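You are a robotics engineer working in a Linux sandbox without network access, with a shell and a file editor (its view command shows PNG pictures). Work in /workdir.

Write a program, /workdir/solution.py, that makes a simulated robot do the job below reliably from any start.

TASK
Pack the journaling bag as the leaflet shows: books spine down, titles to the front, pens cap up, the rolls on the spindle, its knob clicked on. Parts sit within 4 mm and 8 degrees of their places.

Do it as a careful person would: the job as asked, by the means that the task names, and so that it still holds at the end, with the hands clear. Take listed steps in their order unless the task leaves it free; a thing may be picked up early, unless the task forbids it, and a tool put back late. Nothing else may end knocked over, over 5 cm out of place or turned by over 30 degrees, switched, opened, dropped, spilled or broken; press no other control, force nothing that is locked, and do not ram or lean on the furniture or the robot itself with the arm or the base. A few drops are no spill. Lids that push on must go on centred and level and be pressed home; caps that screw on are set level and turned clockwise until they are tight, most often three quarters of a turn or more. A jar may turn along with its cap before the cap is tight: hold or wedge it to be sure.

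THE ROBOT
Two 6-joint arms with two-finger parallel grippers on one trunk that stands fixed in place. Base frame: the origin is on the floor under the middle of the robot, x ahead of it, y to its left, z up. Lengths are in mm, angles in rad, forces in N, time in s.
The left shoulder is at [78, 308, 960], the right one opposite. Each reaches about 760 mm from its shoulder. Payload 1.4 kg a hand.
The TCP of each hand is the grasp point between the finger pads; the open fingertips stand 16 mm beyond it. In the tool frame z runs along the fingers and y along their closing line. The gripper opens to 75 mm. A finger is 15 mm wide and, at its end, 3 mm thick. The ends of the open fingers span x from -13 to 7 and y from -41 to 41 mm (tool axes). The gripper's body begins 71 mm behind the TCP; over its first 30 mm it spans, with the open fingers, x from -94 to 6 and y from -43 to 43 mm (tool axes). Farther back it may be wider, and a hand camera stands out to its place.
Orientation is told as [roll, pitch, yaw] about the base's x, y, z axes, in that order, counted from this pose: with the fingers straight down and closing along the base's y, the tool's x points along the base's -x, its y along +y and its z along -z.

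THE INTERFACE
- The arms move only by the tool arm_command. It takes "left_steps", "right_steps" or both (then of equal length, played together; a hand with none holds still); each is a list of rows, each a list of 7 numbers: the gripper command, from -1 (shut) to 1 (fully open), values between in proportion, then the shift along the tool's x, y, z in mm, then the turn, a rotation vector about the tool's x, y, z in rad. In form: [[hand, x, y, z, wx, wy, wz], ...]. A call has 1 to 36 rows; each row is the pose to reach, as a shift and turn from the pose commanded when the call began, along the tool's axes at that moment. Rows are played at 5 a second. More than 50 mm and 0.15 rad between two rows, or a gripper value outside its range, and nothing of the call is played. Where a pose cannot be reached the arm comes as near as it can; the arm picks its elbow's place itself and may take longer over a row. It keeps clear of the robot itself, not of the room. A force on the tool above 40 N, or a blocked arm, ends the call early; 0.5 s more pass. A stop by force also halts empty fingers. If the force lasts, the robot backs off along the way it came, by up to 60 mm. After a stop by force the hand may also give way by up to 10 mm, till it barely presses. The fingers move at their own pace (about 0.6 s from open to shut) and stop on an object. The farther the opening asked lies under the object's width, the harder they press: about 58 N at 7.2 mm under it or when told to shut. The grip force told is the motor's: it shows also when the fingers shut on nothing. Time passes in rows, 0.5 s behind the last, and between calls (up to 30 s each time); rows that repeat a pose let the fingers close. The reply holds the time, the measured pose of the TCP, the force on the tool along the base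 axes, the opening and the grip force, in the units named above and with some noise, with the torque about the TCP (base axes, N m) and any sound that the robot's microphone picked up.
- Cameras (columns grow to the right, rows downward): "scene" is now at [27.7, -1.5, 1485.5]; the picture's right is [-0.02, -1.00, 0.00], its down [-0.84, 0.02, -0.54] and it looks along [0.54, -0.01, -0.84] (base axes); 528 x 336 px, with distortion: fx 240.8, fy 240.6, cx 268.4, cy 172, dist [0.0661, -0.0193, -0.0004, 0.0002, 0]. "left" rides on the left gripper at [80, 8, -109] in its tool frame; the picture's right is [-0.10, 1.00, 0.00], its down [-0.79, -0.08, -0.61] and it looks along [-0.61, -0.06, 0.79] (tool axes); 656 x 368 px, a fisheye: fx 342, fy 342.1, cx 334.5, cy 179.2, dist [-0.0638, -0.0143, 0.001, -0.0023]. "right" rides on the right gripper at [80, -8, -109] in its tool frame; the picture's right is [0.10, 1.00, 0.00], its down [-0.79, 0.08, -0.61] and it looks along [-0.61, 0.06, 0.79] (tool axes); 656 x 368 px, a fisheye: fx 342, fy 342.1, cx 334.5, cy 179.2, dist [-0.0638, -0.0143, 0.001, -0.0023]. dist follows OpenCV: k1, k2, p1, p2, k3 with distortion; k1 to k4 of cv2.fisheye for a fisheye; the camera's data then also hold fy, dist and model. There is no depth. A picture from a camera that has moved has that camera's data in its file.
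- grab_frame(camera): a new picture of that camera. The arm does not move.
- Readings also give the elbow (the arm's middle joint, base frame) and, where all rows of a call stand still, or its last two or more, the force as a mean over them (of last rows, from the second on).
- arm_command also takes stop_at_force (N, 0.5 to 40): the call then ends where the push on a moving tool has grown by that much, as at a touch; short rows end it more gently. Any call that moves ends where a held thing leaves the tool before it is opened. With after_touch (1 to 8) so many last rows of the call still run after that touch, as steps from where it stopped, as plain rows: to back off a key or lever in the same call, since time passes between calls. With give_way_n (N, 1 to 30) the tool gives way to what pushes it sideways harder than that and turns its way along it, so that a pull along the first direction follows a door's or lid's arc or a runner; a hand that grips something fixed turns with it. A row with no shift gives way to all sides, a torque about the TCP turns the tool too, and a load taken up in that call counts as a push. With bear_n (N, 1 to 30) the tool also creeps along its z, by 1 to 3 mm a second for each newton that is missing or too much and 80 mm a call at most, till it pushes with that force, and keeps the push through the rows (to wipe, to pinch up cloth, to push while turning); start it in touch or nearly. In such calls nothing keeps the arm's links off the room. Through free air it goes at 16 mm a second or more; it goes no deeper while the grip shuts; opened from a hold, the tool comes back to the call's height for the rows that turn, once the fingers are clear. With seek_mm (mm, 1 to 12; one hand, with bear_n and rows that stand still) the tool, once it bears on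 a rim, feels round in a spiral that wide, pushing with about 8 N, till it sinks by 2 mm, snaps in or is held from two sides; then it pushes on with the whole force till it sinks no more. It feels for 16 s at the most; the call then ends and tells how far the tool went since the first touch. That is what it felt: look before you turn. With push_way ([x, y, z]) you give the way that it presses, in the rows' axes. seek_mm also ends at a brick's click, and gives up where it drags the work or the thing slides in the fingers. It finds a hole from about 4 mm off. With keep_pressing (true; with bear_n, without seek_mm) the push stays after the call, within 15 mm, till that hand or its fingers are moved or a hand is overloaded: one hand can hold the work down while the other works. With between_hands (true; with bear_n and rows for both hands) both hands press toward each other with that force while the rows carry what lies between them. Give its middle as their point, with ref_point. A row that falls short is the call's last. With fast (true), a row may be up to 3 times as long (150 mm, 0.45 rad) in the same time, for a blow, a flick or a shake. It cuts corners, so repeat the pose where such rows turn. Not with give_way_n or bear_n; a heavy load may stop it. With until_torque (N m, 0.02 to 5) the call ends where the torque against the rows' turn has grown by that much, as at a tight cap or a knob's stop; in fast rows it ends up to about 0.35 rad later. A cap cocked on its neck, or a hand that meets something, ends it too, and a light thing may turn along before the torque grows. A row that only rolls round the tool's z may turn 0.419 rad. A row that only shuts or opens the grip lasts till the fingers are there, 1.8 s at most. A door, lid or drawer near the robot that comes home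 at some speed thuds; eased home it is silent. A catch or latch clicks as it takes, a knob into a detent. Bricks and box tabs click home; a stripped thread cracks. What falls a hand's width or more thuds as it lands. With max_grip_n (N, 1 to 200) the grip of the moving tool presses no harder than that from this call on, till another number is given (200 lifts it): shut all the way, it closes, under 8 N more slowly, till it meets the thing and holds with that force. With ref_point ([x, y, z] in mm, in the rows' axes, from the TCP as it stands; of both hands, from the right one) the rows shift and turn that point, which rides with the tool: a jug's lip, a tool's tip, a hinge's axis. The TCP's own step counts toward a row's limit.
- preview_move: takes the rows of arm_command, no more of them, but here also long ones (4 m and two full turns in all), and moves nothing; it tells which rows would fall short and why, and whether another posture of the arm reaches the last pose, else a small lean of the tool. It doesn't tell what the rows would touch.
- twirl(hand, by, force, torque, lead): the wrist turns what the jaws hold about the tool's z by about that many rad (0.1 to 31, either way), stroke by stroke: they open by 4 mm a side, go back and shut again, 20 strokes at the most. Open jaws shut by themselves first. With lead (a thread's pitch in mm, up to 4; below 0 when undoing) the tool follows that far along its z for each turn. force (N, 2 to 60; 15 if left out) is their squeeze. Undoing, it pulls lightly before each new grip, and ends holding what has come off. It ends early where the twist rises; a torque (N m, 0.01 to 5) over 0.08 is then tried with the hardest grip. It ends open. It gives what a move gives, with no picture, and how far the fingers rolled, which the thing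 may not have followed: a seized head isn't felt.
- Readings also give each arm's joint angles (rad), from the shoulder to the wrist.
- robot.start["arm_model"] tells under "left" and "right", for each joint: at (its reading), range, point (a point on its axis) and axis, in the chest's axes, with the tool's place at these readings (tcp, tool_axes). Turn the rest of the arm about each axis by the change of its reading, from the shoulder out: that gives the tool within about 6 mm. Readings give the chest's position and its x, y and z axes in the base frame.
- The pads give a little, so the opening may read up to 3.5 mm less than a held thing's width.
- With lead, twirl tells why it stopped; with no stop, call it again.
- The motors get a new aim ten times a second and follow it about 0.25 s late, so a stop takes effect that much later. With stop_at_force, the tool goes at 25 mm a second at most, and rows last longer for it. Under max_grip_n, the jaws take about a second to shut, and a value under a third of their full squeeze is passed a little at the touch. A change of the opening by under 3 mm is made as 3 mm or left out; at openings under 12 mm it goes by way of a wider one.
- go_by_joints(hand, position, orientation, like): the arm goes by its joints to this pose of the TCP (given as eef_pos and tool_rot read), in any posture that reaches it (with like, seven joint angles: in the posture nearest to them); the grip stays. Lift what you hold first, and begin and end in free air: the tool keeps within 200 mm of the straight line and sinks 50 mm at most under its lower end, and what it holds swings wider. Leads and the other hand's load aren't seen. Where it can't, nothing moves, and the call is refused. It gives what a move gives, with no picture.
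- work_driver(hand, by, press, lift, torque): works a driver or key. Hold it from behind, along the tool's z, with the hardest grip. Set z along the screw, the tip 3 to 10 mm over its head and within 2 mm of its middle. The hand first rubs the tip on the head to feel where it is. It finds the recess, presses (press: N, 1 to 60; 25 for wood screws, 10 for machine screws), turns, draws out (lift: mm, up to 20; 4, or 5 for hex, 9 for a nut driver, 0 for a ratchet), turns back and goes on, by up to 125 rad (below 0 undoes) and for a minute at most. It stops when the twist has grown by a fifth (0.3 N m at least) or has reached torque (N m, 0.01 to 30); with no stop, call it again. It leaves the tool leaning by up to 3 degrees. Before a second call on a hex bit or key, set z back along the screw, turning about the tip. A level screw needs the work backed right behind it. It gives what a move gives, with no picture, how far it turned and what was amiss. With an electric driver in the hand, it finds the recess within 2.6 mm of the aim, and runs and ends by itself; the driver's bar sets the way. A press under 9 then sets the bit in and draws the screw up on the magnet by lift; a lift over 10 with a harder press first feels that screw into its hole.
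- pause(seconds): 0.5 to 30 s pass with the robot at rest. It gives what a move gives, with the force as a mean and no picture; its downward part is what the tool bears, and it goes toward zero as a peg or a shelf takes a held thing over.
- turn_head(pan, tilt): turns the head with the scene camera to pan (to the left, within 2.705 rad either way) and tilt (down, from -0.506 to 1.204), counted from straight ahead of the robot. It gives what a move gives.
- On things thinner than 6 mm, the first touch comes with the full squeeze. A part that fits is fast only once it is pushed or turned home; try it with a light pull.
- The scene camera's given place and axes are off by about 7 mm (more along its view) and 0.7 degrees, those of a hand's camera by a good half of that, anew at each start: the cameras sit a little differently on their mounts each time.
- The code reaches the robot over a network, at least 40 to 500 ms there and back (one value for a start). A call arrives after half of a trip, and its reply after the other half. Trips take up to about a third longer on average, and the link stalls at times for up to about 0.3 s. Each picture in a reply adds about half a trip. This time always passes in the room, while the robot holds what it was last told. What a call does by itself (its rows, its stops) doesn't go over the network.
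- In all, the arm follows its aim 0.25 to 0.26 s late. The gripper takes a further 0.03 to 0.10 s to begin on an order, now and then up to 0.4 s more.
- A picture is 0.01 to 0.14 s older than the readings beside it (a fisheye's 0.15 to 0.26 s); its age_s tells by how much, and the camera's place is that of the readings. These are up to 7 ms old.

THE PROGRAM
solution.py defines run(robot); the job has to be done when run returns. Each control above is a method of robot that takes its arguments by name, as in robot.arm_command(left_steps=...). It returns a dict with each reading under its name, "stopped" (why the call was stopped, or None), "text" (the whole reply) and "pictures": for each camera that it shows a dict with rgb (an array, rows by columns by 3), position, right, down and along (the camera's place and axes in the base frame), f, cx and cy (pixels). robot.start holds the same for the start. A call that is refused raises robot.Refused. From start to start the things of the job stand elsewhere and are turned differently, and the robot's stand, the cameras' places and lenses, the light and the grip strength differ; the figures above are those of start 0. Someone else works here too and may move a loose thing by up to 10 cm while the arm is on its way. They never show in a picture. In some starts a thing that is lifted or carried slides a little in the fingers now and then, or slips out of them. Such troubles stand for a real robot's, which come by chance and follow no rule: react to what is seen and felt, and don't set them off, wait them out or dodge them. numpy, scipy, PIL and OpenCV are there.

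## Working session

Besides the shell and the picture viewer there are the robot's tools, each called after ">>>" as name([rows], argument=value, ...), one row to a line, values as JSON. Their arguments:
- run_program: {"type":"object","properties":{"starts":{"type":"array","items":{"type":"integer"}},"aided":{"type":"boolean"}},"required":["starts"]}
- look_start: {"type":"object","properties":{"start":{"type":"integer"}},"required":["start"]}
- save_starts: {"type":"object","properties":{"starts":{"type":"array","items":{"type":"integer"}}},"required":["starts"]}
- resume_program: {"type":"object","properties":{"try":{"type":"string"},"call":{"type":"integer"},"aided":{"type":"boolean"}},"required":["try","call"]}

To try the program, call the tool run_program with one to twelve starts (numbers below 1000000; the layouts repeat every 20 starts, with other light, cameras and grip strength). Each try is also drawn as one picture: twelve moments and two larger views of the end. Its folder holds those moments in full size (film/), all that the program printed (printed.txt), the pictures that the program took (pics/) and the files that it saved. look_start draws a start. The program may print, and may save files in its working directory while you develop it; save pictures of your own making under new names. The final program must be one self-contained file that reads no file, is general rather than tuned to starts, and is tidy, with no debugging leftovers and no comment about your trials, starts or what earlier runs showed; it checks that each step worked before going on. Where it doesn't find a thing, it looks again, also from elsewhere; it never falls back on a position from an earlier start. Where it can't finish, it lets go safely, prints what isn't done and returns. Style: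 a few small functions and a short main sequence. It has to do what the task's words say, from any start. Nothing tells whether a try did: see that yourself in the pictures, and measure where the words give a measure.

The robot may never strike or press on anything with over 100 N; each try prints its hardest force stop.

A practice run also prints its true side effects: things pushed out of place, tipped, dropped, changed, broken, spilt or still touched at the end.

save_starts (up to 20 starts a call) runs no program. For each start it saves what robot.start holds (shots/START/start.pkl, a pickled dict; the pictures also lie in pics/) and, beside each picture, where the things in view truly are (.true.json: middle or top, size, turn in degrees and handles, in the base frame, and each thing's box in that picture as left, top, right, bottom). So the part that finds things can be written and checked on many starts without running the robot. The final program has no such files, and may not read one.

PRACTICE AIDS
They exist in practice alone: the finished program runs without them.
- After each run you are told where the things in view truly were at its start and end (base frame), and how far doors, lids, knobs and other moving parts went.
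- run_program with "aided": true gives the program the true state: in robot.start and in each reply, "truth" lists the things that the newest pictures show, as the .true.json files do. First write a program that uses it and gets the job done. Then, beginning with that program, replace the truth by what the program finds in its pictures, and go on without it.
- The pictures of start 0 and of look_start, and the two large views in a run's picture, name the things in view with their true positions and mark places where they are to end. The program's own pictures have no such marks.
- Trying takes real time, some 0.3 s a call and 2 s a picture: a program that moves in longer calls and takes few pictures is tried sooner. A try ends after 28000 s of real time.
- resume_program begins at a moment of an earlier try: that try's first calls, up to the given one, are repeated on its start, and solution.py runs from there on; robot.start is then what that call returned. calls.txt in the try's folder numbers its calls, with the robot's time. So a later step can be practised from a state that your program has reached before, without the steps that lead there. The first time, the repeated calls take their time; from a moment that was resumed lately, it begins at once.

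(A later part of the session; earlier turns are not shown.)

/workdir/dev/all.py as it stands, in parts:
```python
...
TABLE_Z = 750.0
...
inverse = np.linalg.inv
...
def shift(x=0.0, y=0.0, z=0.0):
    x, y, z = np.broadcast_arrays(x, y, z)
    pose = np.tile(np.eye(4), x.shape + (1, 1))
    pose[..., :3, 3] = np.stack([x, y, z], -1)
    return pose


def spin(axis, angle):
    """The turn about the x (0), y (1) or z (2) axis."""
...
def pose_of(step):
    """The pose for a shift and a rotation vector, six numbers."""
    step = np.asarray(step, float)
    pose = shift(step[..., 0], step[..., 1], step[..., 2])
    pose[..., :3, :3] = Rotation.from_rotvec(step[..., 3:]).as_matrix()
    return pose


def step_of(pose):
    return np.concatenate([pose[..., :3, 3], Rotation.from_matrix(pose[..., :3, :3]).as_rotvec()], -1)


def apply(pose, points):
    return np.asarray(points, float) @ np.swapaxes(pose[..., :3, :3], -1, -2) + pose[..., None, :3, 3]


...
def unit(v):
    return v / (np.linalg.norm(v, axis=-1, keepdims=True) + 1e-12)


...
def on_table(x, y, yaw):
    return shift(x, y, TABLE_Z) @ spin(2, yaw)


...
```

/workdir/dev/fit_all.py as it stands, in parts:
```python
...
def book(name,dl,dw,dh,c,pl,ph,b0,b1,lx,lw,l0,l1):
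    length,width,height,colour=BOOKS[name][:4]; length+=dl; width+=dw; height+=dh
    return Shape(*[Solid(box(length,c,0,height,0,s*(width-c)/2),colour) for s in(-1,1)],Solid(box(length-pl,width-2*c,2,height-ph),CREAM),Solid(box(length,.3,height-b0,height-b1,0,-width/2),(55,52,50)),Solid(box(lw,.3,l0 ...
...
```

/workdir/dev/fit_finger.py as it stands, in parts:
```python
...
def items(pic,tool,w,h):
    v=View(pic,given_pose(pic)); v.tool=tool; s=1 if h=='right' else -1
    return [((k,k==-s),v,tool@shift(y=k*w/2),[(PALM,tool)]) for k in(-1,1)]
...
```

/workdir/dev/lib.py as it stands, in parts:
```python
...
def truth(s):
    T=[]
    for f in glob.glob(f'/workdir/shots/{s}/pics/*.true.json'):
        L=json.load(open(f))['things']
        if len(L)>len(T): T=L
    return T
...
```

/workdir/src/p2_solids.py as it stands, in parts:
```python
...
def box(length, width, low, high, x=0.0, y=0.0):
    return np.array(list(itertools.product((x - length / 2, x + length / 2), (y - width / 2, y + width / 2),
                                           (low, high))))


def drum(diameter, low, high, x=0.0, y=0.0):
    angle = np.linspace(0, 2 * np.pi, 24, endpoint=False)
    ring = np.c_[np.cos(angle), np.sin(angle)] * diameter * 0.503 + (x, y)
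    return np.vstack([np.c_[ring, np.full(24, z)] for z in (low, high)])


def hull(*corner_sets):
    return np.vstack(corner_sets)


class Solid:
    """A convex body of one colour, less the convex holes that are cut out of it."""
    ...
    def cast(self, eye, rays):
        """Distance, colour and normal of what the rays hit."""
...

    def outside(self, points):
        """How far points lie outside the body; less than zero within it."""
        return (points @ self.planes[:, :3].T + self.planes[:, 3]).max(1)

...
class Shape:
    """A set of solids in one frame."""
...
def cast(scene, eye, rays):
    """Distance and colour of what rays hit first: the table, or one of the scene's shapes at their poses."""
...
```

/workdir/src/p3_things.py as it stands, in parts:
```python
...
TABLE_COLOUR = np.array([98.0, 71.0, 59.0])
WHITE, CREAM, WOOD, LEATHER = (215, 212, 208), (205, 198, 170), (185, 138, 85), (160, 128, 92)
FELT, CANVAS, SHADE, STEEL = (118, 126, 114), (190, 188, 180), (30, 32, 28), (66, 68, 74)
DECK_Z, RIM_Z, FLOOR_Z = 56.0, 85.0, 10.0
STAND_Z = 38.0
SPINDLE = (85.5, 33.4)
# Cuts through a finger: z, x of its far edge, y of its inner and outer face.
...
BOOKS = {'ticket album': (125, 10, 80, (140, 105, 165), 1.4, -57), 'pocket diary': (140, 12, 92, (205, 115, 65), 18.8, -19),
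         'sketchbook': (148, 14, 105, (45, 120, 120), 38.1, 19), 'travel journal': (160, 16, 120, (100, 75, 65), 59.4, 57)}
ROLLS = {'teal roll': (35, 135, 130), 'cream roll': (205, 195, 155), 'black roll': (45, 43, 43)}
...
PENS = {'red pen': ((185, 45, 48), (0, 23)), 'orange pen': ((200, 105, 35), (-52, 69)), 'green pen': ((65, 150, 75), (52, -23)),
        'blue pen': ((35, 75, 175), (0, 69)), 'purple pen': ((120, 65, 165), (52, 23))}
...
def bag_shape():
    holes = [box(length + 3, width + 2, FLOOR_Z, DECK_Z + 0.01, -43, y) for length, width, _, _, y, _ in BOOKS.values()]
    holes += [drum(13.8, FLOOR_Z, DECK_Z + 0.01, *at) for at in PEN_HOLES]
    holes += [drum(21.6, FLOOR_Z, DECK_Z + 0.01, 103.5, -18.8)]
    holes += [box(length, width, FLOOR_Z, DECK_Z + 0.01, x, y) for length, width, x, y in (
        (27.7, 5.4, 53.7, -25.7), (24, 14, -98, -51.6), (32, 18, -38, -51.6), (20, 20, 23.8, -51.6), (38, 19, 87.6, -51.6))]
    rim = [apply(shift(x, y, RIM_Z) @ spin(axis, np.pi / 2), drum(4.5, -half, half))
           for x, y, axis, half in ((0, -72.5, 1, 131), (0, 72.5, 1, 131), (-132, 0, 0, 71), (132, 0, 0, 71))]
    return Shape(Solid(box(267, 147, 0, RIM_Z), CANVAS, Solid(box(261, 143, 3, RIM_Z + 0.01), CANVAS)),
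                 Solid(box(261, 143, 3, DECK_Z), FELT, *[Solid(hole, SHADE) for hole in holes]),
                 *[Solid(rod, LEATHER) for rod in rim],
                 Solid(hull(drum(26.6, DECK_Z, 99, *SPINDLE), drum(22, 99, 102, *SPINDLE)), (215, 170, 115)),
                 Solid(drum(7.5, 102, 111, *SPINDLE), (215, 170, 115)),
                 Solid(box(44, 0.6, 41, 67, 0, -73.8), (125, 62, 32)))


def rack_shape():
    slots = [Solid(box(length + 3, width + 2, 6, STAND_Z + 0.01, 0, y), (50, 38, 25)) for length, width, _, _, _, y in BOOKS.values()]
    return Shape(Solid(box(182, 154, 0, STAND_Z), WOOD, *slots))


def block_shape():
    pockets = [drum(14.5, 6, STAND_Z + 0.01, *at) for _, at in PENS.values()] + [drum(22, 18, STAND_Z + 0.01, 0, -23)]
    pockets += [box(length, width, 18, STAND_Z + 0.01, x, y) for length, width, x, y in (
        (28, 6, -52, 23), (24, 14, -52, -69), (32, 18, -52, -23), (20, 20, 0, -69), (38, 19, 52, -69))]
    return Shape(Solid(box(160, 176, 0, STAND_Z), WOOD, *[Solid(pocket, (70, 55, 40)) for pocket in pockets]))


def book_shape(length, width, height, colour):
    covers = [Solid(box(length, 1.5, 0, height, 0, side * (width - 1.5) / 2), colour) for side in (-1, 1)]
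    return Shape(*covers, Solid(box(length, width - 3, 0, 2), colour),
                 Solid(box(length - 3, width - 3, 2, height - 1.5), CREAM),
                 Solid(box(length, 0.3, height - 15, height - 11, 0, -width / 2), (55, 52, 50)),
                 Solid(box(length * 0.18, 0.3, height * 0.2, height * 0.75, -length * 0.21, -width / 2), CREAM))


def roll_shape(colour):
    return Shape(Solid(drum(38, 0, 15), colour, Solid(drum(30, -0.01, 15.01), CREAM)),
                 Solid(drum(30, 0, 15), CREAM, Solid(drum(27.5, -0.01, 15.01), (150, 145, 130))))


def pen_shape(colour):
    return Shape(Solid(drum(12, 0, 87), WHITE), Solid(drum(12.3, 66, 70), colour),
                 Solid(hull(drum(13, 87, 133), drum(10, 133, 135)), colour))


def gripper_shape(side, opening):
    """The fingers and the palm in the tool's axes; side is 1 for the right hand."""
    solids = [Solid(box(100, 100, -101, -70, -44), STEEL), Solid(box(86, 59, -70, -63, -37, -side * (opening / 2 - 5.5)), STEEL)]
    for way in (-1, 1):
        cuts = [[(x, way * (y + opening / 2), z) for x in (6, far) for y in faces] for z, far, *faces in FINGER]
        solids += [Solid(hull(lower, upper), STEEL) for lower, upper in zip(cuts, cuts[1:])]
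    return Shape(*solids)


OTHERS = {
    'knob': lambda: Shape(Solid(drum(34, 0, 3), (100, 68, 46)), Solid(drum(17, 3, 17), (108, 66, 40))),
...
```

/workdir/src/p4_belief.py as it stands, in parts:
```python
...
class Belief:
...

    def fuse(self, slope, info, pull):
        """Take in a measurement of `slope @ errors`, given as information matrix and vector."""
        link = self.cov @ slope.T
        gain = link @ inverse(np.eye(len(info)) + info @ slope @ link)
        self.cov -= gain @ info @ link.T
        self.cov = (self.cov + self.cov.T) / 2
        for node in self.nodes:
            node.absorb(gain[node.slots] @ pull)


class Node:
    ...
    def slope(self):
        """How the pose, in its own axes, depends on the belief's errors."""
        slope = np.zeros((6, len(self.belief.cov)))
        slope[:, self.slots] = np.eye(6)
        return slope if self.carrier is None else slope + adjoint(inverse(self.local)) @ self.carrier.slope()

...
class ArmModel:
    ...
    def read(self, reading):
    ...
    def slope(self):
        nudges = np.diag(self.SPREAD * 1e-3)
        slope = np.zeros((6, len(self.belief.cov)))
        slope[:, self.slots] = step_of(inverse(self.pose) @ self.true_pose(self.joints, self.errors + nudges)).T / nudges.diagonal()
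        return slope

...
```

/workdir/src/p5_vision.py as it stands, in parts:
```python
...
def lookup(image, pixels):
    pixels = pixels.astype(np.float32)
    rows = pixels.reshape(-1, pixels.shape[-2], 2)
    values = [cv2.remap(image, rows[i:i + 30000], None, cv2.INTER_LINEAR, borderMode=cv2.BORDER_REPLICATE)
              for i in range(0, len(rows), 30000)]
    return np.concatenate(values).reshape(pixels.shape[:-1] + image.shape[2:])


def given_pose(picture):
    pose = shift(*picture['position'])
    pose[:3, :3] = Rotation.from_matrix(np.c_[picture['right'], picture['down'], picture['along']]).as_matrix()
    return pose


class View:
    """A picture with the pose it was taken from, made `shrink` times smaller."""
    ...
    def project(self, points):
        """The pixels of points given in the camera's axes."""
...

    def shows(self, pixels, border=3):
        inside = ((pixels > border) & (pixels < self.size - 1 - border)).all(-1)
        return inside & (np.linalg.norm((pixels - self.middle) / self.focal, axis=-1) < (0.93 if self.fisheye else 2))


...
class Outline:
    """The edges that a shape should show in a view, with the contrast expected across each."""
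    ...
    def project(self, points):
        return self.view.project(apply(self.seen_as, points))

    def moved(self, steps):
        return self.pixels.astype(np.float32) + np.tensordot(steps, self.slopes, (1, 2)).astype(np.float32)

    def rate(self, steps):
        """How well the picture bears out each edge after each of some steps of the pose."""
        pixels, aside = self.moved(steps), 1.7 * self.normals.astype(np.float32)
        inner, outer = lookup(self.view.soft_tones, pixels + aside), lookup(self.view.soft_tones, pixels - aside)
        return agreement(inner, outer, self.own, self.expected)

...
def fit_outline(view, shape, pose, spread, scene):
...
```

View /workdir/v/a.png

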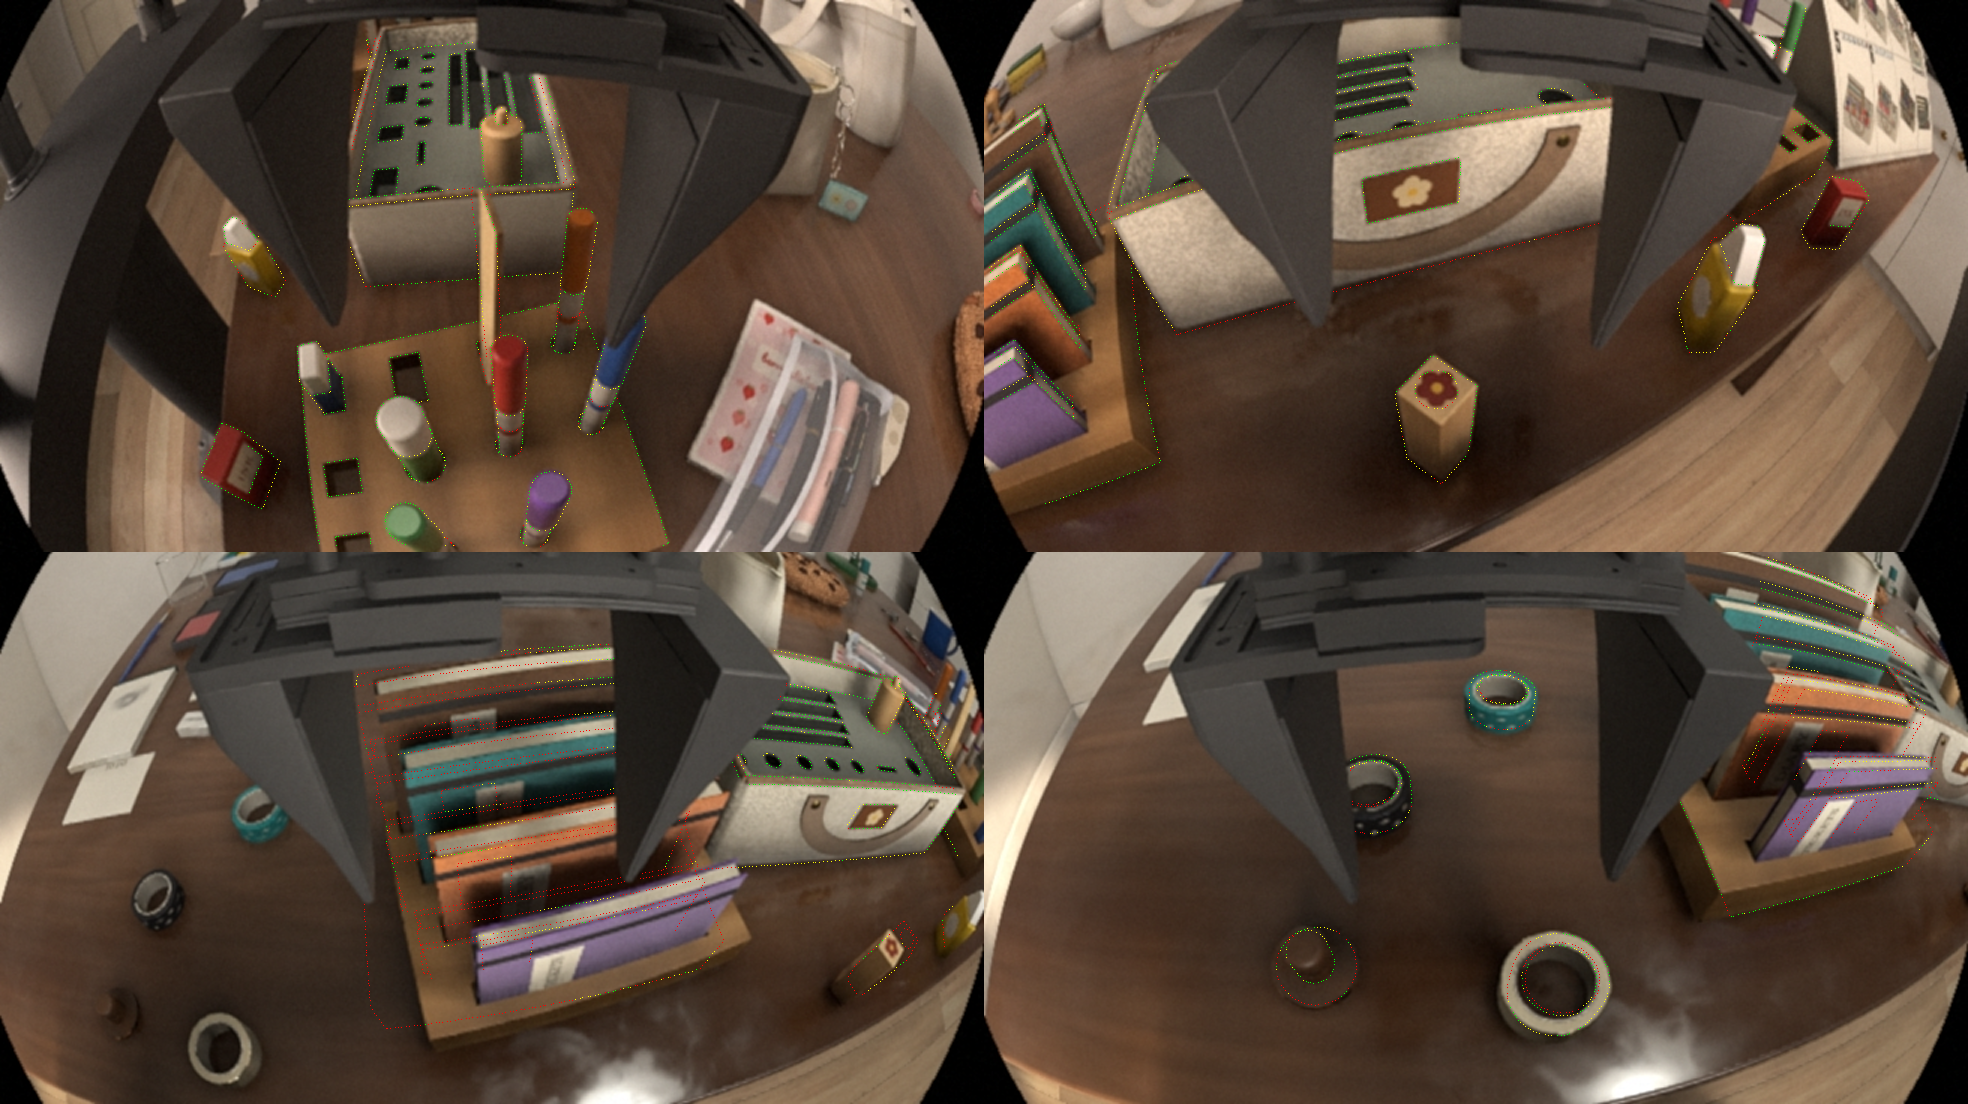

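```bash
cd /workdir && python - <<'E'
s=open('src/p3_things.py').read()
s=s.replace("(85.5, 33.4)","(85.2, 33.3)").replace("-132, 0, 0, 71), (132,","-131.5, 0, 0, 71), (131.5,").replace("(0, -72.5, 1, 131), (0, 72.5, 1, 131)","(0, -73, 1, 130), (0, 73, 1, 130)").replace("drum(4.5, -half","drum(5, -half").replace("box(267, 147, 0, RIM_Z), CANVAS, Solid(box(261, 143","box(265.5, 147, 0, RIM_Z), CANVAS, Solid(box(261, 144").replace("Solid(box(261, 143, 3, DECK_Z)","Solid(box(261, 144, 3, DECK_Z)").replace("box(182, 154, 0","box(180, 152, 0").replace("box(160, 176, 0","box(160, 175, 0")
a=s.index("def book_shape"); b=s.index("def gripper_shape")
s=s[:a]+'''def book_shape(length, width, height, colour):
    covers = [Solid(box(length, 1.5, 0, height, 0, side * (width - 1.5) / 2), colour) for side in (-1, 1)]
    return Shape(*covers, Solid(box(length, width - 3, 0, 2), colour),
                 Solid(box(length - 4, width - 3, 2, height - 1.5), CREAM),
                 Solid(box(length, 0.3, height - 15, height - 10, 0, -width / 2), (55, 52, 50)),
                 Solid(box(22, 0.3, height * 0.2, height * 0.76, -length * 0.22, -width / 2), CREAM))


def roll_shape(colour):
    return Shape(Solid(drum(41, 0, 15), colour, Solid(drum(33, -0.01, 15.01), CREAM)),
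                 Solid(drum(33, 0, 15), CREAM, Solid(drum(30, -0.01, 15.01), (130, 125, 112))))


def pen_shape(colour):
    return Shape(Solid(drum(11.8, 0, 88), WHITE), Solid(drum(12, 66, 70), colour),
                 Solid(hull(drum(12.7, 88, 133), drum(9.5, 133, 135)), colour))


'''+s[b:]
a=s.index("OTHERS =")
s=s[:a]+'''def part_shapes():
    shapes = {name: book_shape(*book[:4]) for name, book in BOOKS.items()}
    shapes.update({name: roll_shape(colour) for name, colour in ROLLS.items()})
    shapes.update({name: pen_shape(colour) for name, (colour, _) in PENS.items()})
    return shapes | {
        'knob': Shape(Solid(drum(37, 0, 3.5), (100, 68, 48)), Solid(drum(17.5, 3.5, 18), (108, 66, 42))),
        'paste stick': Shape(Solid(drum(19, 0, 61), (70, 130, 60)), Solid(hull(drum(20, 61, 84), drum(18, 84, 85)), WHITE)),
        'eraser': Shape(Solid(box(21.6, 11.6, 0, 42), (35, 70, 140)), Solid(box(20.4, 10.8, 42, 60), WHITE)),
        'correction roller': Shape(Solid(box(29, 15, 0, 51), (205, 165, 25)),
                                   Solid(hull(box(25, 11.5, 51, 52), box(8, 11.5, 71, 72)), WHITE)),
        'peg stamp': Shape(Solid(box(18, 18, 0, 60), (205, 160, 105)), Solid(drum(12, 60, 60.6), (135, 50, 42))),
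        'ink pad': Shape(Solid(box(35.4, 16.4, 0, 54), (185, 48, 42)), Solid(box(26, 16.8, 23, 46), WHITE)),
        'ruler': Shape(Solid(box(25.6, 3.6, 0, 150), (215, 200, 150)))}


def homes():
    """Where the parts that come in the rack or the block stand in it."""
    places = {name: ('rack', shift(0, book[5], 6)) for name, book in BOOKS.items()}
    places.update({name: ('block', shift(*at, 6)) for name, (_, at) in PENS.items()})
    return places | {'ruler': ('block', shift(-52, 23, 6)), 'paste stick': ('block', shift(0, -23, 18)),
                     'eraser': ('block', shift(-52, -69, 18))}
'''
open('src/p3_things.py','w').write(s)

s=open('src/p2_solids.py').read()
s=s.replace('''    def outside(self, points):''','''    def moved(self, pose):
        return Solid(apply(pose, self.corners), self.colour, *[hole.moved(pose) for hole in self.holes])

    def outside(self, points):''')
open('src/p2_solids.py','w').write(s)

s=open('src/p4_belief.py').read()
s=s.replace('''    def fuse(self, slope, info, pull):
        """Take in a measurement of `slope @ errors`, given as information matrix and vector."""''','''    def spread_of(self, slope):
        return slope @ self.cov @ slope.T

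    def fuse(self, slope, info, pull, final=True):
        """Take in a measurement of `slope @ errors`, given as information matrix and vector.
        One that isn't final only moves the estimates."""''').replace('''        self.cov -= gain @ info @ link.T
        self.cov = (self.cov + self.cov.T) / 2
''','''        if final:
            self.cov -= gain @ info @ link.T
            self.cov = (self.cov + self.cov.T) / 2
''')
open('src/p4_belief.py','w').write(s)

s=open('src/p5_vision.py').read()
s=s.replace('''    def shows(self, pixels, border=3):''','''    def depth_map(self, scene):
        """How far the nearest of the scene's shapes is at and round each pixel."""
        angles = np.linspace(0, 1.05, 50)
        radii = (self.project(np.c_[np.sin(angles), 0 * angles, np.cos(angles)]) - self.middle)[:, 0] / self.focal[0]
        grid = np.stack(np.meshgrid(*[(np.arange(n) + 0.5) * size / n - 0.5 for n, size in zip((164, 92), self.size)]), -1)
        grid = (grid.reshape(-1, 2) - self.middle) / self.focal
        angle = np.interp(np.linalg.norm(grid, axis=1), radii, angles)[:, None]
        rays = np.c_[unit(grid) * np.sin(angle), np.cos(angle)] @ self.pose[:3, :3].T
        depth, colour = cast(scene, self.pose[:3, 3], rays)
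        depth = np.where((colour == TABLE_COLOUR).all(1), 3000, depth).reshape(92, 164).astype(np.float32)
        return cv2.resize(cv2.erode(depth, np.ones((3, 3))), tuple(self.size), interpolation=cv2.INTER_NEAREST)

    def shows(self, pixels, border=3):''')
s+='''

def search(view, shape, scene, region, turns, cell):
    """The best poses of a shape that stands on the table within a region (x from, to, y from, to),
    as a list of score and pose; what the scene hides is left out."""
    rows, columns = np.indices(view.size[::-1])
    hidden = view.depth_map(scene) * view.shows(np.stack([columns, rows], -1))
    found = []
    for x, y in itertools.product(np.arange(region[0] + cell / 2, region[1] + cell / 2, cell),
                                  np.arange(region[2] + cell / 2, region[3] + cell / 2, cell)):
        middle = apply(inverse(view.pose), [(x, y, TABLE_Z)])
        if not view.shows(view.project(middle))[0]:
            continue
        ticks = np.linspace(-cell / 2, cell / 2, int(cell * view.focal[0] / np.linalg.norm(middle) / 2) + 2)
        shifts = np.stack(np.meshgrid(ticks, ticks, [0.0]), -1).reshape(-1, 3)
        for yaw in turns:
            outline = Outline(view, shape, on_table(x, y, yaw), most=80)
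            if len(outline.weights) >= 8:
                steps = np.c_[shifts @ spin(2, yaw)[:3, :3], 0 * shifts]
                weights = (lookup(hidden, outline.moved(steps)) > outline.distance - 10) * outline.weights
                scores = (outline.rate(steps) * weights).sum(1) / (weights.sum(1) + 0.3 * outline.weights.sum() + 4)
                found.append((scores.max(), on_table(x, y, yaw) @ pose_of(steps[scores.argmax()])))
    return sorted(found, key=lambda entry: -entry[0])
'''
open('src/p5_vision.py','w').write(s)
E
cat > dev/t.py <<'E'
from lib import *
P=part_shapes(); SH={'bag':bag_shape(),'rack':rack_shape(),'block':block_shape()}
for k in('rack','block'): SH[k]=Shape(*SH[k].solids,*[s.moved(p) for n,(c,p) in homes().items() if c==k for s in P[n].solids])
for s in map(int,sys.argv[1:]):
    d=pickle.load(open(f'../shots/{s}/start.pkl','rb')); p=d['pictures']['scene']; v=View(p,given_pose(p)); v2=View(p,given_pose(p),2); tr=truth(s)
    G=lambda t:on_table(*t['centre'][:2],np.radians(t['yaw'])); true={'bag':G(tr[0]),'rack':G(tr[2])@shift(0,19),'block':G(tr[5])@shift(0,-23)}
    for n in SH:
        t0=time.time(); F=search(v2,SH[n],[],(200,800,-600,600),np.radians(np.arange(0,360,12)),300); t1=time.time()
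        R=[]
        for sc,pose in F[:12]:
            f=fit_outline(v,SH[n],pose,np.diag(np.square([12,12,7,.012,.012,.1])),[]); e=step_of(inverse(true[n])@pose@pose_of(f.step)); R.append((f.quality,sc,np.linalg.norm(e[:2])<30 and abs(e[5])<.1,len(R)))
        g=[r for r in R if r[2]]; b=[r for r in R if not r[2]]
        print(s,n,f'{t1-t0:.0f}+{time.time()-t1:.0f}s','good',np.array(max(g)) if g else None,'bad',np.array(max(b)) if b else None,end=' | ')
    print()
E
cd dev; export OMP_NUM_THREADS=1 OPENBLAS_NUM_THREADS=1; (python t.py 0 7 18 9 > /tmp/a.txt &  python t.py 15 3 12 19 > /tmp/b.txt; wait); cat /tmp/a.txt /tmp/b.txt
```

```text
0 bag 1+1s good [0.47 0.38 1.   0.  ] bad [0.31 0.37 0.   2.  ] | 0 rack 2+1s good [0.53 0.31 1.   7.  ] bad [ 0.19  0.28  0.   11.  ] | 0 block 1+1s good [0.48 0.28 1.   6.  ] bad [ 0.18  0.27  0.   11.  ] | 
7 bag 1+1s good [0.5  0.29 1.   5.  ] bad [0.3  0.35 0.   3.  ] | 7 rack 2+1s good [0.55 0.38 1.   1.  ] bad [0.19 0.29 0.   7.  ] | 7 block 1+1s good [0.5  0.27 1.   9.  ] bad [0.18 0.28 0.   5.  ] | 
18 bag 1+1s good [0.57 0.35 1.   4.  ] bad [0.35 0.39 0.   3.  ] | 18 rack 2+1s good [0.51 0.34 1.   1.  ] bad [0.26 0.28 0.   4.  ] | 18 block 1+1s good [0.49 0.31 1.   0.  ] bad [0.23 0.27 0.   4.  ] | 
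9 bag 1+1s good [0.48 0.29 1.   7.  ] bad [0.32 0.28 0.   9.  ] | 9 rack 2+1s good [0.35 0.33 1.   1.  ] bad [0.21 0.3  0.   8.  ] | 9 block 1+1s good [0.48 0.35 1.   0.  ] bad [0.21 0.28 0.   3.  ] | 
15 bag 1+1s good [0.45 0.33 1.   6.  ] bad [0.29 0.34 0.   3.  ] | 15 rack 1+1s good [ 0.51  0.28  1.   11.  ] bad [0.19 0.3  0.   6.  ] | 15 block 1+1s good None bad [ 0.16  0.25  0.   11.  ] | 
3 bag 1+1s good [0.43 0.4  1.   1.  ] bad [0.26 0.38 0.   3.  ] | 3 rack 2+1s good None bad [0.17 0.25 0.   9.  ] | 3 block 1+1s good [0.48 0.27 1.   2.  ] bad [ 0.2   0.25  0.   10.  ] | 
12 bag 2+1s good [0.41 0.36 1.   4.  ] bad [0.22 0.33 0.   7.  ] | 12 rack 2+1s good [0.35 0.28 1.   8.  ] bad [0.21 0.29 0.   3.  ] | 12 block 2+2s good [0.41 0.33 1.   0.  ] bad [0.18 0.26 0.   3.  ] | 
19 bag 1+1s good [0.43 0.36 1.   1.  ] bad [ 0.3   0.28  0.   10.  ] | 19 rack 1+1s good None bad [0.21 0.28 0.   2.  ] | 19 block 1+1s good [0.49 0.35 1.   0.  ] bad [0.22 0.26 0.   6.  ] | 
```

```bash
cd /workdir; ls; ls src dev runs; wc -l src/*.py; cat src/p1_geometry.py src/p2_solids.py
```

```text
dev
pics
runs
shots
solution.py
src
start0
v
dev:
all.py
ba_bag.py
bag.pkl
base0.py
feas.py
feas2.py
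fit_all.py
fit_finger.py
lib.py
lm.py
mont.py
poses.txt
replay0.py
shapefit.py
t.py
ws.py

runs:
002_start1
003_start0
004_start0
005_start5
006_start5
007_start13
008_start13

src:
p1_geometry.py
p2_solids.py
p3_things.py
p4_belief.py
p5_vision.py
  117 src/p1_geometry.py
  125 src/p2_solids.py
   99 src/p3_things.py
  142 src/p4_belief.py
  211 src/p5_vision.py
  694 total
"""Pack the journaling bag as its leaflet shows.

Every thing is a small model of convex solids. The models' outlines are fitted to the camera
pictures, and one Kalman filter keeps the places of the things together with the errors of the
arms and cameras. Each part is looked at, gripped, measured in the hand, set into its place and
looked at again. Lengths are in mm, angles in rad; poses are 4 x 4 matrices.
"""
import functools
import itertools
from dataclasses import dataclass

import cv2
import numpy as np
from scipy.spatial import ConvexHull, cKDTree
from scipy.spatial.transform import Rotation

TABLE_Z = 750.0
DOWN = np.diag([-1.0, 1.0, -1.0, 1.0])      # the tool's axes with the fingers straight down
inverse = np.linalg.inv


# ---------------------------------------------------------------- poses and kinematics

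def shift(x=0.0, y=0.0, z=0.0):
    x, y, z = np.broadcast_arrays(x, y, z)
    pose = np.tile(np.eye(4), x.shape + (1, 1))
    pose[..., :3, 3] = np.stack([x, y, z], -1)
    return pose


def spin(axis, angle):
    """The turn about the x (0), y (1) or z (2) axis."""
    angle = np.asarray(angle, float)
    pose = np.tile(np.eye(4), angle.shape + (1, 1))
    i, j = (axis + 1) % 3, (axis + 2) % 3
    pose[..., i, i] = pose[..., j, j] = np.cos(angle)
    pose[..., j, i], pose[..., i, j] = np.sin(angle), -np.sin(angle)
    return pose


def pose_of(step):
    """The pose for a shift and a rotation vector, six numbers."""
    step = np.asarray(step, float)
    pose = shift(step[..., 0], step[..., 1], step[..., 2])
    pose[..., :3, :3] = Rotation.from_rotvec(step[..., 3:]).as_matrix()
    return pose


def step_of(pose):
    return np.concatenate([pose[..., :3, 3], Rotation.from_matrix(pose[..., :3, :3]).as_rotvec()], -1)


def apply(pose, points):
    return np.asarray(points, float) @ np.swapaxes(pose[..., :3, :3], -1, -2) + pose[..., None, :3, 3]


def skew(v):
    return np.cross(np.eye(3), np.asarray(v)[..., None, :])


def adjoint(pose):
    """Carries a small step in the pose's own frame over into the frame it is given in."""
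    turn = pose[:3, :3]
    return np.block([[turn, skew(pose[:3, 3]) @ turn], [np.zeros((3, 3)), turn]])


def unit(v):
    return v / (np.linalg.norm(v, axis=-1, keepdims=True) + 1e-12)


def heading(pose):
    return np.arctan2(pose[..., 1, 0], pose[..., 0, 0])


def on_table(x, y, yaw):
    return shift(x, y, TABLE_Z) @ spin(2, yaw)


SHOULDER, UPPER_ARM, FOREARM, WRIST = 20.0, 264.0, (245.0, 60.0), 74.0
WRIST_IN_TOOL = np.array([-44.0, 0.0, -166.3])


def arm_base(side):
    return shift(60.0, -300.0 * side, 960.0)


def link_frames(side, q):
    """Shoulder, elbow, wrist and tool frames for six joint angles; side is 1 for the right arm."""
    q = np.moveaxis(np.asarray(q, float), -1, 0)
    shoulder = arm_base(side) @ spin(2, side * q[0]) @ shift(SHOULDER) @ spin(1, q[1])
    elbow = shoulder @ shift(z=UPPER_ARM) @ spin(1, q[2] - np.pi / 2)
    wrist = elbow @ shift(FOREARM[0], 0, FOREARM[1]) @ spin(1, q[3] - np.pi / 2)
    tool = (wrist @ shift(z=-WRIST) @ spin(0, side * (np.pi / 2 - q[4])) @ spin(2, -side * q[5])
            @ DOWN @ shift(*-WRIST_IN_TOOL))
    return shoulder, elbow, wrist, tool


def forward(side, q):
    return link_frames(side, q)[-1]


def backward(side, tool):
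    """The joint angles, elbow up, for a tool pose; the elbow is straight where it is out of reach."""
    tool = inverse(arm_base(side)) @ tool
    wrist = apply(tool, [WRIST_IN_TOOL])[..., 0, :]
    azimuth = np.arctan2(wrist[..., 1], wrist[..., 0])
    turn = spin(2, -azimuth) @ tool @ DOWN
    pitch = np.arctan2(turn[..., 0, 2], turn[..., 2, 2])
    out = np.hypot(wrist[..., 0], wrist[..., 1]) - SHOULDER + WRIST * np.sin(pitch)
    up = wrist[..., 2] + WRIST * np.cos(pitch)
    fore = np.hypot(*FOREARM)
    bend = np.arccos(np.clip((out ** 2 + up ** 2 - UPPER_ARM ** 2 - fore ** 2) / (2 * UPPER_ARM * fore), -1, 1))
    shoulder = np.arctan2(out, up) - np.arctan2(fore * np.sin(bend), UPPER_ARM + fore * np.cos(bend))
    elbow = bend + np.arctan2(FOREARM[1], FOREARM[0])
    return np.stack([side * azimuth, shoulder, elbow, pitch - shoulder - elbow + np.pi,
                     np.pi / 2 + side * np.arcsin(np.clip(turn[..., 1, 2], -1, 1)),
                     -side * np.arctan2(turn[..., 1, 0], turn[..., 1, 1])], -1)


# ---------------------------------------------------------------- solids and shapes

def box(length, width, low, high, x=0.0, y=0.0):
    return np.array(list(itertools.product((x - length / 2, x + length / 2), (y - width / 2, y + width / 2),
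                                           (low, high))))


def drum(diameter, low, high, x=0.0, y=0.0):
    angle = np.linspace(0, 2 * np.pi, 24, endpoint=False)
    ring = np.c_[np.cos(angle), np.sin(angle)] * diameter * 0.503 + (x, y)
    return np.vstack([np.c_[ring, np.full(24, z)] for z in (low, high)])


def hull(*corner_sets):
    return np.vstack(corner_sets)


class Solid:
    """A convex body of one colour, less the convex holes that are cut out of it."""

    def __init__(self, corners, colour, *holes):
        self.colour, self.holes = np.array(colour, float), holes
        body = ConvexHull(corners)
        self.corners, self.triangles = body.points[body.vertices], body.points[body.simplices]
        self.centre = (corners.min(0) + corners.max(0)) / 2
        self.radius = np.linalg.norm(corners - self.centre, axis=1).max()
        self.planes, face = np.unique(body.equations.round(5) + 0.0, axis=0, return_inverse=True)
        face = face.ravel()
        i, k = np.nonzero(face[:, None] < face[body.neighbors])
        start, end = self.triangles[i, (k + 1) % 3], self.triangles[i, (k + 2) % 3]
        counts = np.ceil(np.linalg.norm(end - start, axis=1) / 1.5).astype(int)
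        edge = np.repeat(np.arange(len(i)), counts)
        share = np.concatenate([(np.arange(n) + 0.5) / n for n in counts])[:, None]
        run = (end - start)[edge]
        sides = self.planes[face[i], :3], self.planes[face[body.neighbors[i, k]], :3]
        # Each row: a point on an edge, the piece of edge it stands for, the normals of the two faces.
        self.edges = np.stack([start[edge] + share * run, run / counts[edge, None], sides[0][edge], sides[1][edge]], 1)

    def span(self, eye, rays):
        """Where rays enter and leave the body, and the normals of the faces there."""
        slope = rays @ self.planes[:, :3].T + 1e-12
        reach = -(self.planes @ np.append(eye, 1)) / slope
        enter, leave = np.where(slope < 0, reach, 0), np.where(slope > 0, reach, np.inf)
        return enter.max(1), leave.min(1), self.planes[enter.argmax(1), :3], self.planes[leave.argmin(1), :3]

    def cast(self, eye, rays):
        """Distance, colour and normal of what the rays hit."""
        depth, leave, normal, _ = self.span(eye, rays)
        colour = np.tile(self.colour, (len(rays), 1))
        for hole in self.holes:
            near = np.flatnonzero(toward(hole, eye, rays))
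            first, last, _, wall = hole.span(eye, rays[near])
            inside = (first <= depth[near]) & (depth[near] < last)
            near = near[inside]
            depth[near], colour[near], normal[near] = last[inside], hole.colour, -wall[inside]
        return np.where(depth < leave, depth, np.inf), colour, normal

    def moved(self, pose):
        return Solid(apply(pose, self.corners), self.colour, *[hole.moved(pose) for hole in self.holes])

    def outside(self, points):
        """How far points lie outside the body; less than zero within it."""
        return (points @ self.planes[:, :3].T + self.planes[:, 3]).max(1)

    def skin(self, gap):
        """Points all over the surface, about `gap` apart."""
        points = []
        for a, b, c in self.triangles:
            n = int(np.linalg.norm([a - b, b - c, c - a], axis=1).max() / gap * 1.5) + 1
            i, j = np.triu_indices(n + 1)
            points.append(a + np.outer(i, b - a) / n + np.outer(n - j, c - a) / n)
        points = np.vstack(points)
        points = points[np.unique((points / gap).round(), axis=0, return_index=True)[1]]
        for hole in self.holes:
            points = points[hole.outside(points) > 0]
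        return points


def toward(body, eye, rays):
    """Which rays pass through the sphere round a solid or shape."""
    offset = body.centre - eye
    room = offset @ offset - body.radius ** 2
    return rays @ offset > (np.sqrt(room) if room > 0 else -np.inf)


class Shape:
    """A set of solids in one frame."""

    def __init__(self, *solids):
        self.solids = solids
        corners = np.vstack([solid.corners for solid in solids])
        self.low, self.high = corners.min(0), corners.max(0)
        self.centre = (self.low + self.high) / 2
        self.radius = np.linalg.norm(corners - self.centre, axis=1).max()
        mouths = [hole.edges[hole.edges[:, 0, 2] > hole.corners[:, 2].max() - 1e-3] for solid in solids for hole in solid.holes]
        self.edges = np.vstack([solid.edges for solid in solids] + mouths)
        self.mouth = np.arange(len(self.edges)) >= len(self.edges) - sum(map(len, mouths))

    def skin(self):
        return np.vstack([solid.skin(2.5) for solid in self.solids])

    def contours(self, eye):
        """The edges that may show from a place: the solids' outlines and the mouths of their holes."""
        facing = np.einsum('nij,nj->ni', self.edges[:, 2:], eye - self.edges[:, 0]) > 0
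        return self.edges[(facing[:, 0] != facing[:, 1]) | self.mouth, :2]


def cast(scene, eye, rays):
    """Distance and colour of what rays hit first: the table, or one of the scene's shapes at their poses."""
    depth = np.minimum((TABLE_Z - 2 - eye[2]) / np.minimum(rays[:, 2], -1e-6), 3000.0)
    colour = np.tile(TABLE_COLOUR, (len(rays), 1))
    for shape, pose in scene:
        own_eye, own_rays = (eye - pose[:3, 3]) @ pose[:3, :3], rays @ pose[:3, :3]
        passing = np.flatnonzero(toward(shape, own_eye, own_rays))
        for solid in shape.solids if len(passing) else ():
            near = passing[toward(solid, own_eye, own_rays[passing])]
            if len(near):
                distance, paint, normal = solid.cast(own_eye, own_rays[near])
                hit = distance < depth[near]
                light = 0.78 + 0.22 * normal[hit] @ pose[2, :3]
                depth[near[hit]], colour[near[hit]] = distance[hit], paint[hit] * light[:, None]
    return depth, colour
```

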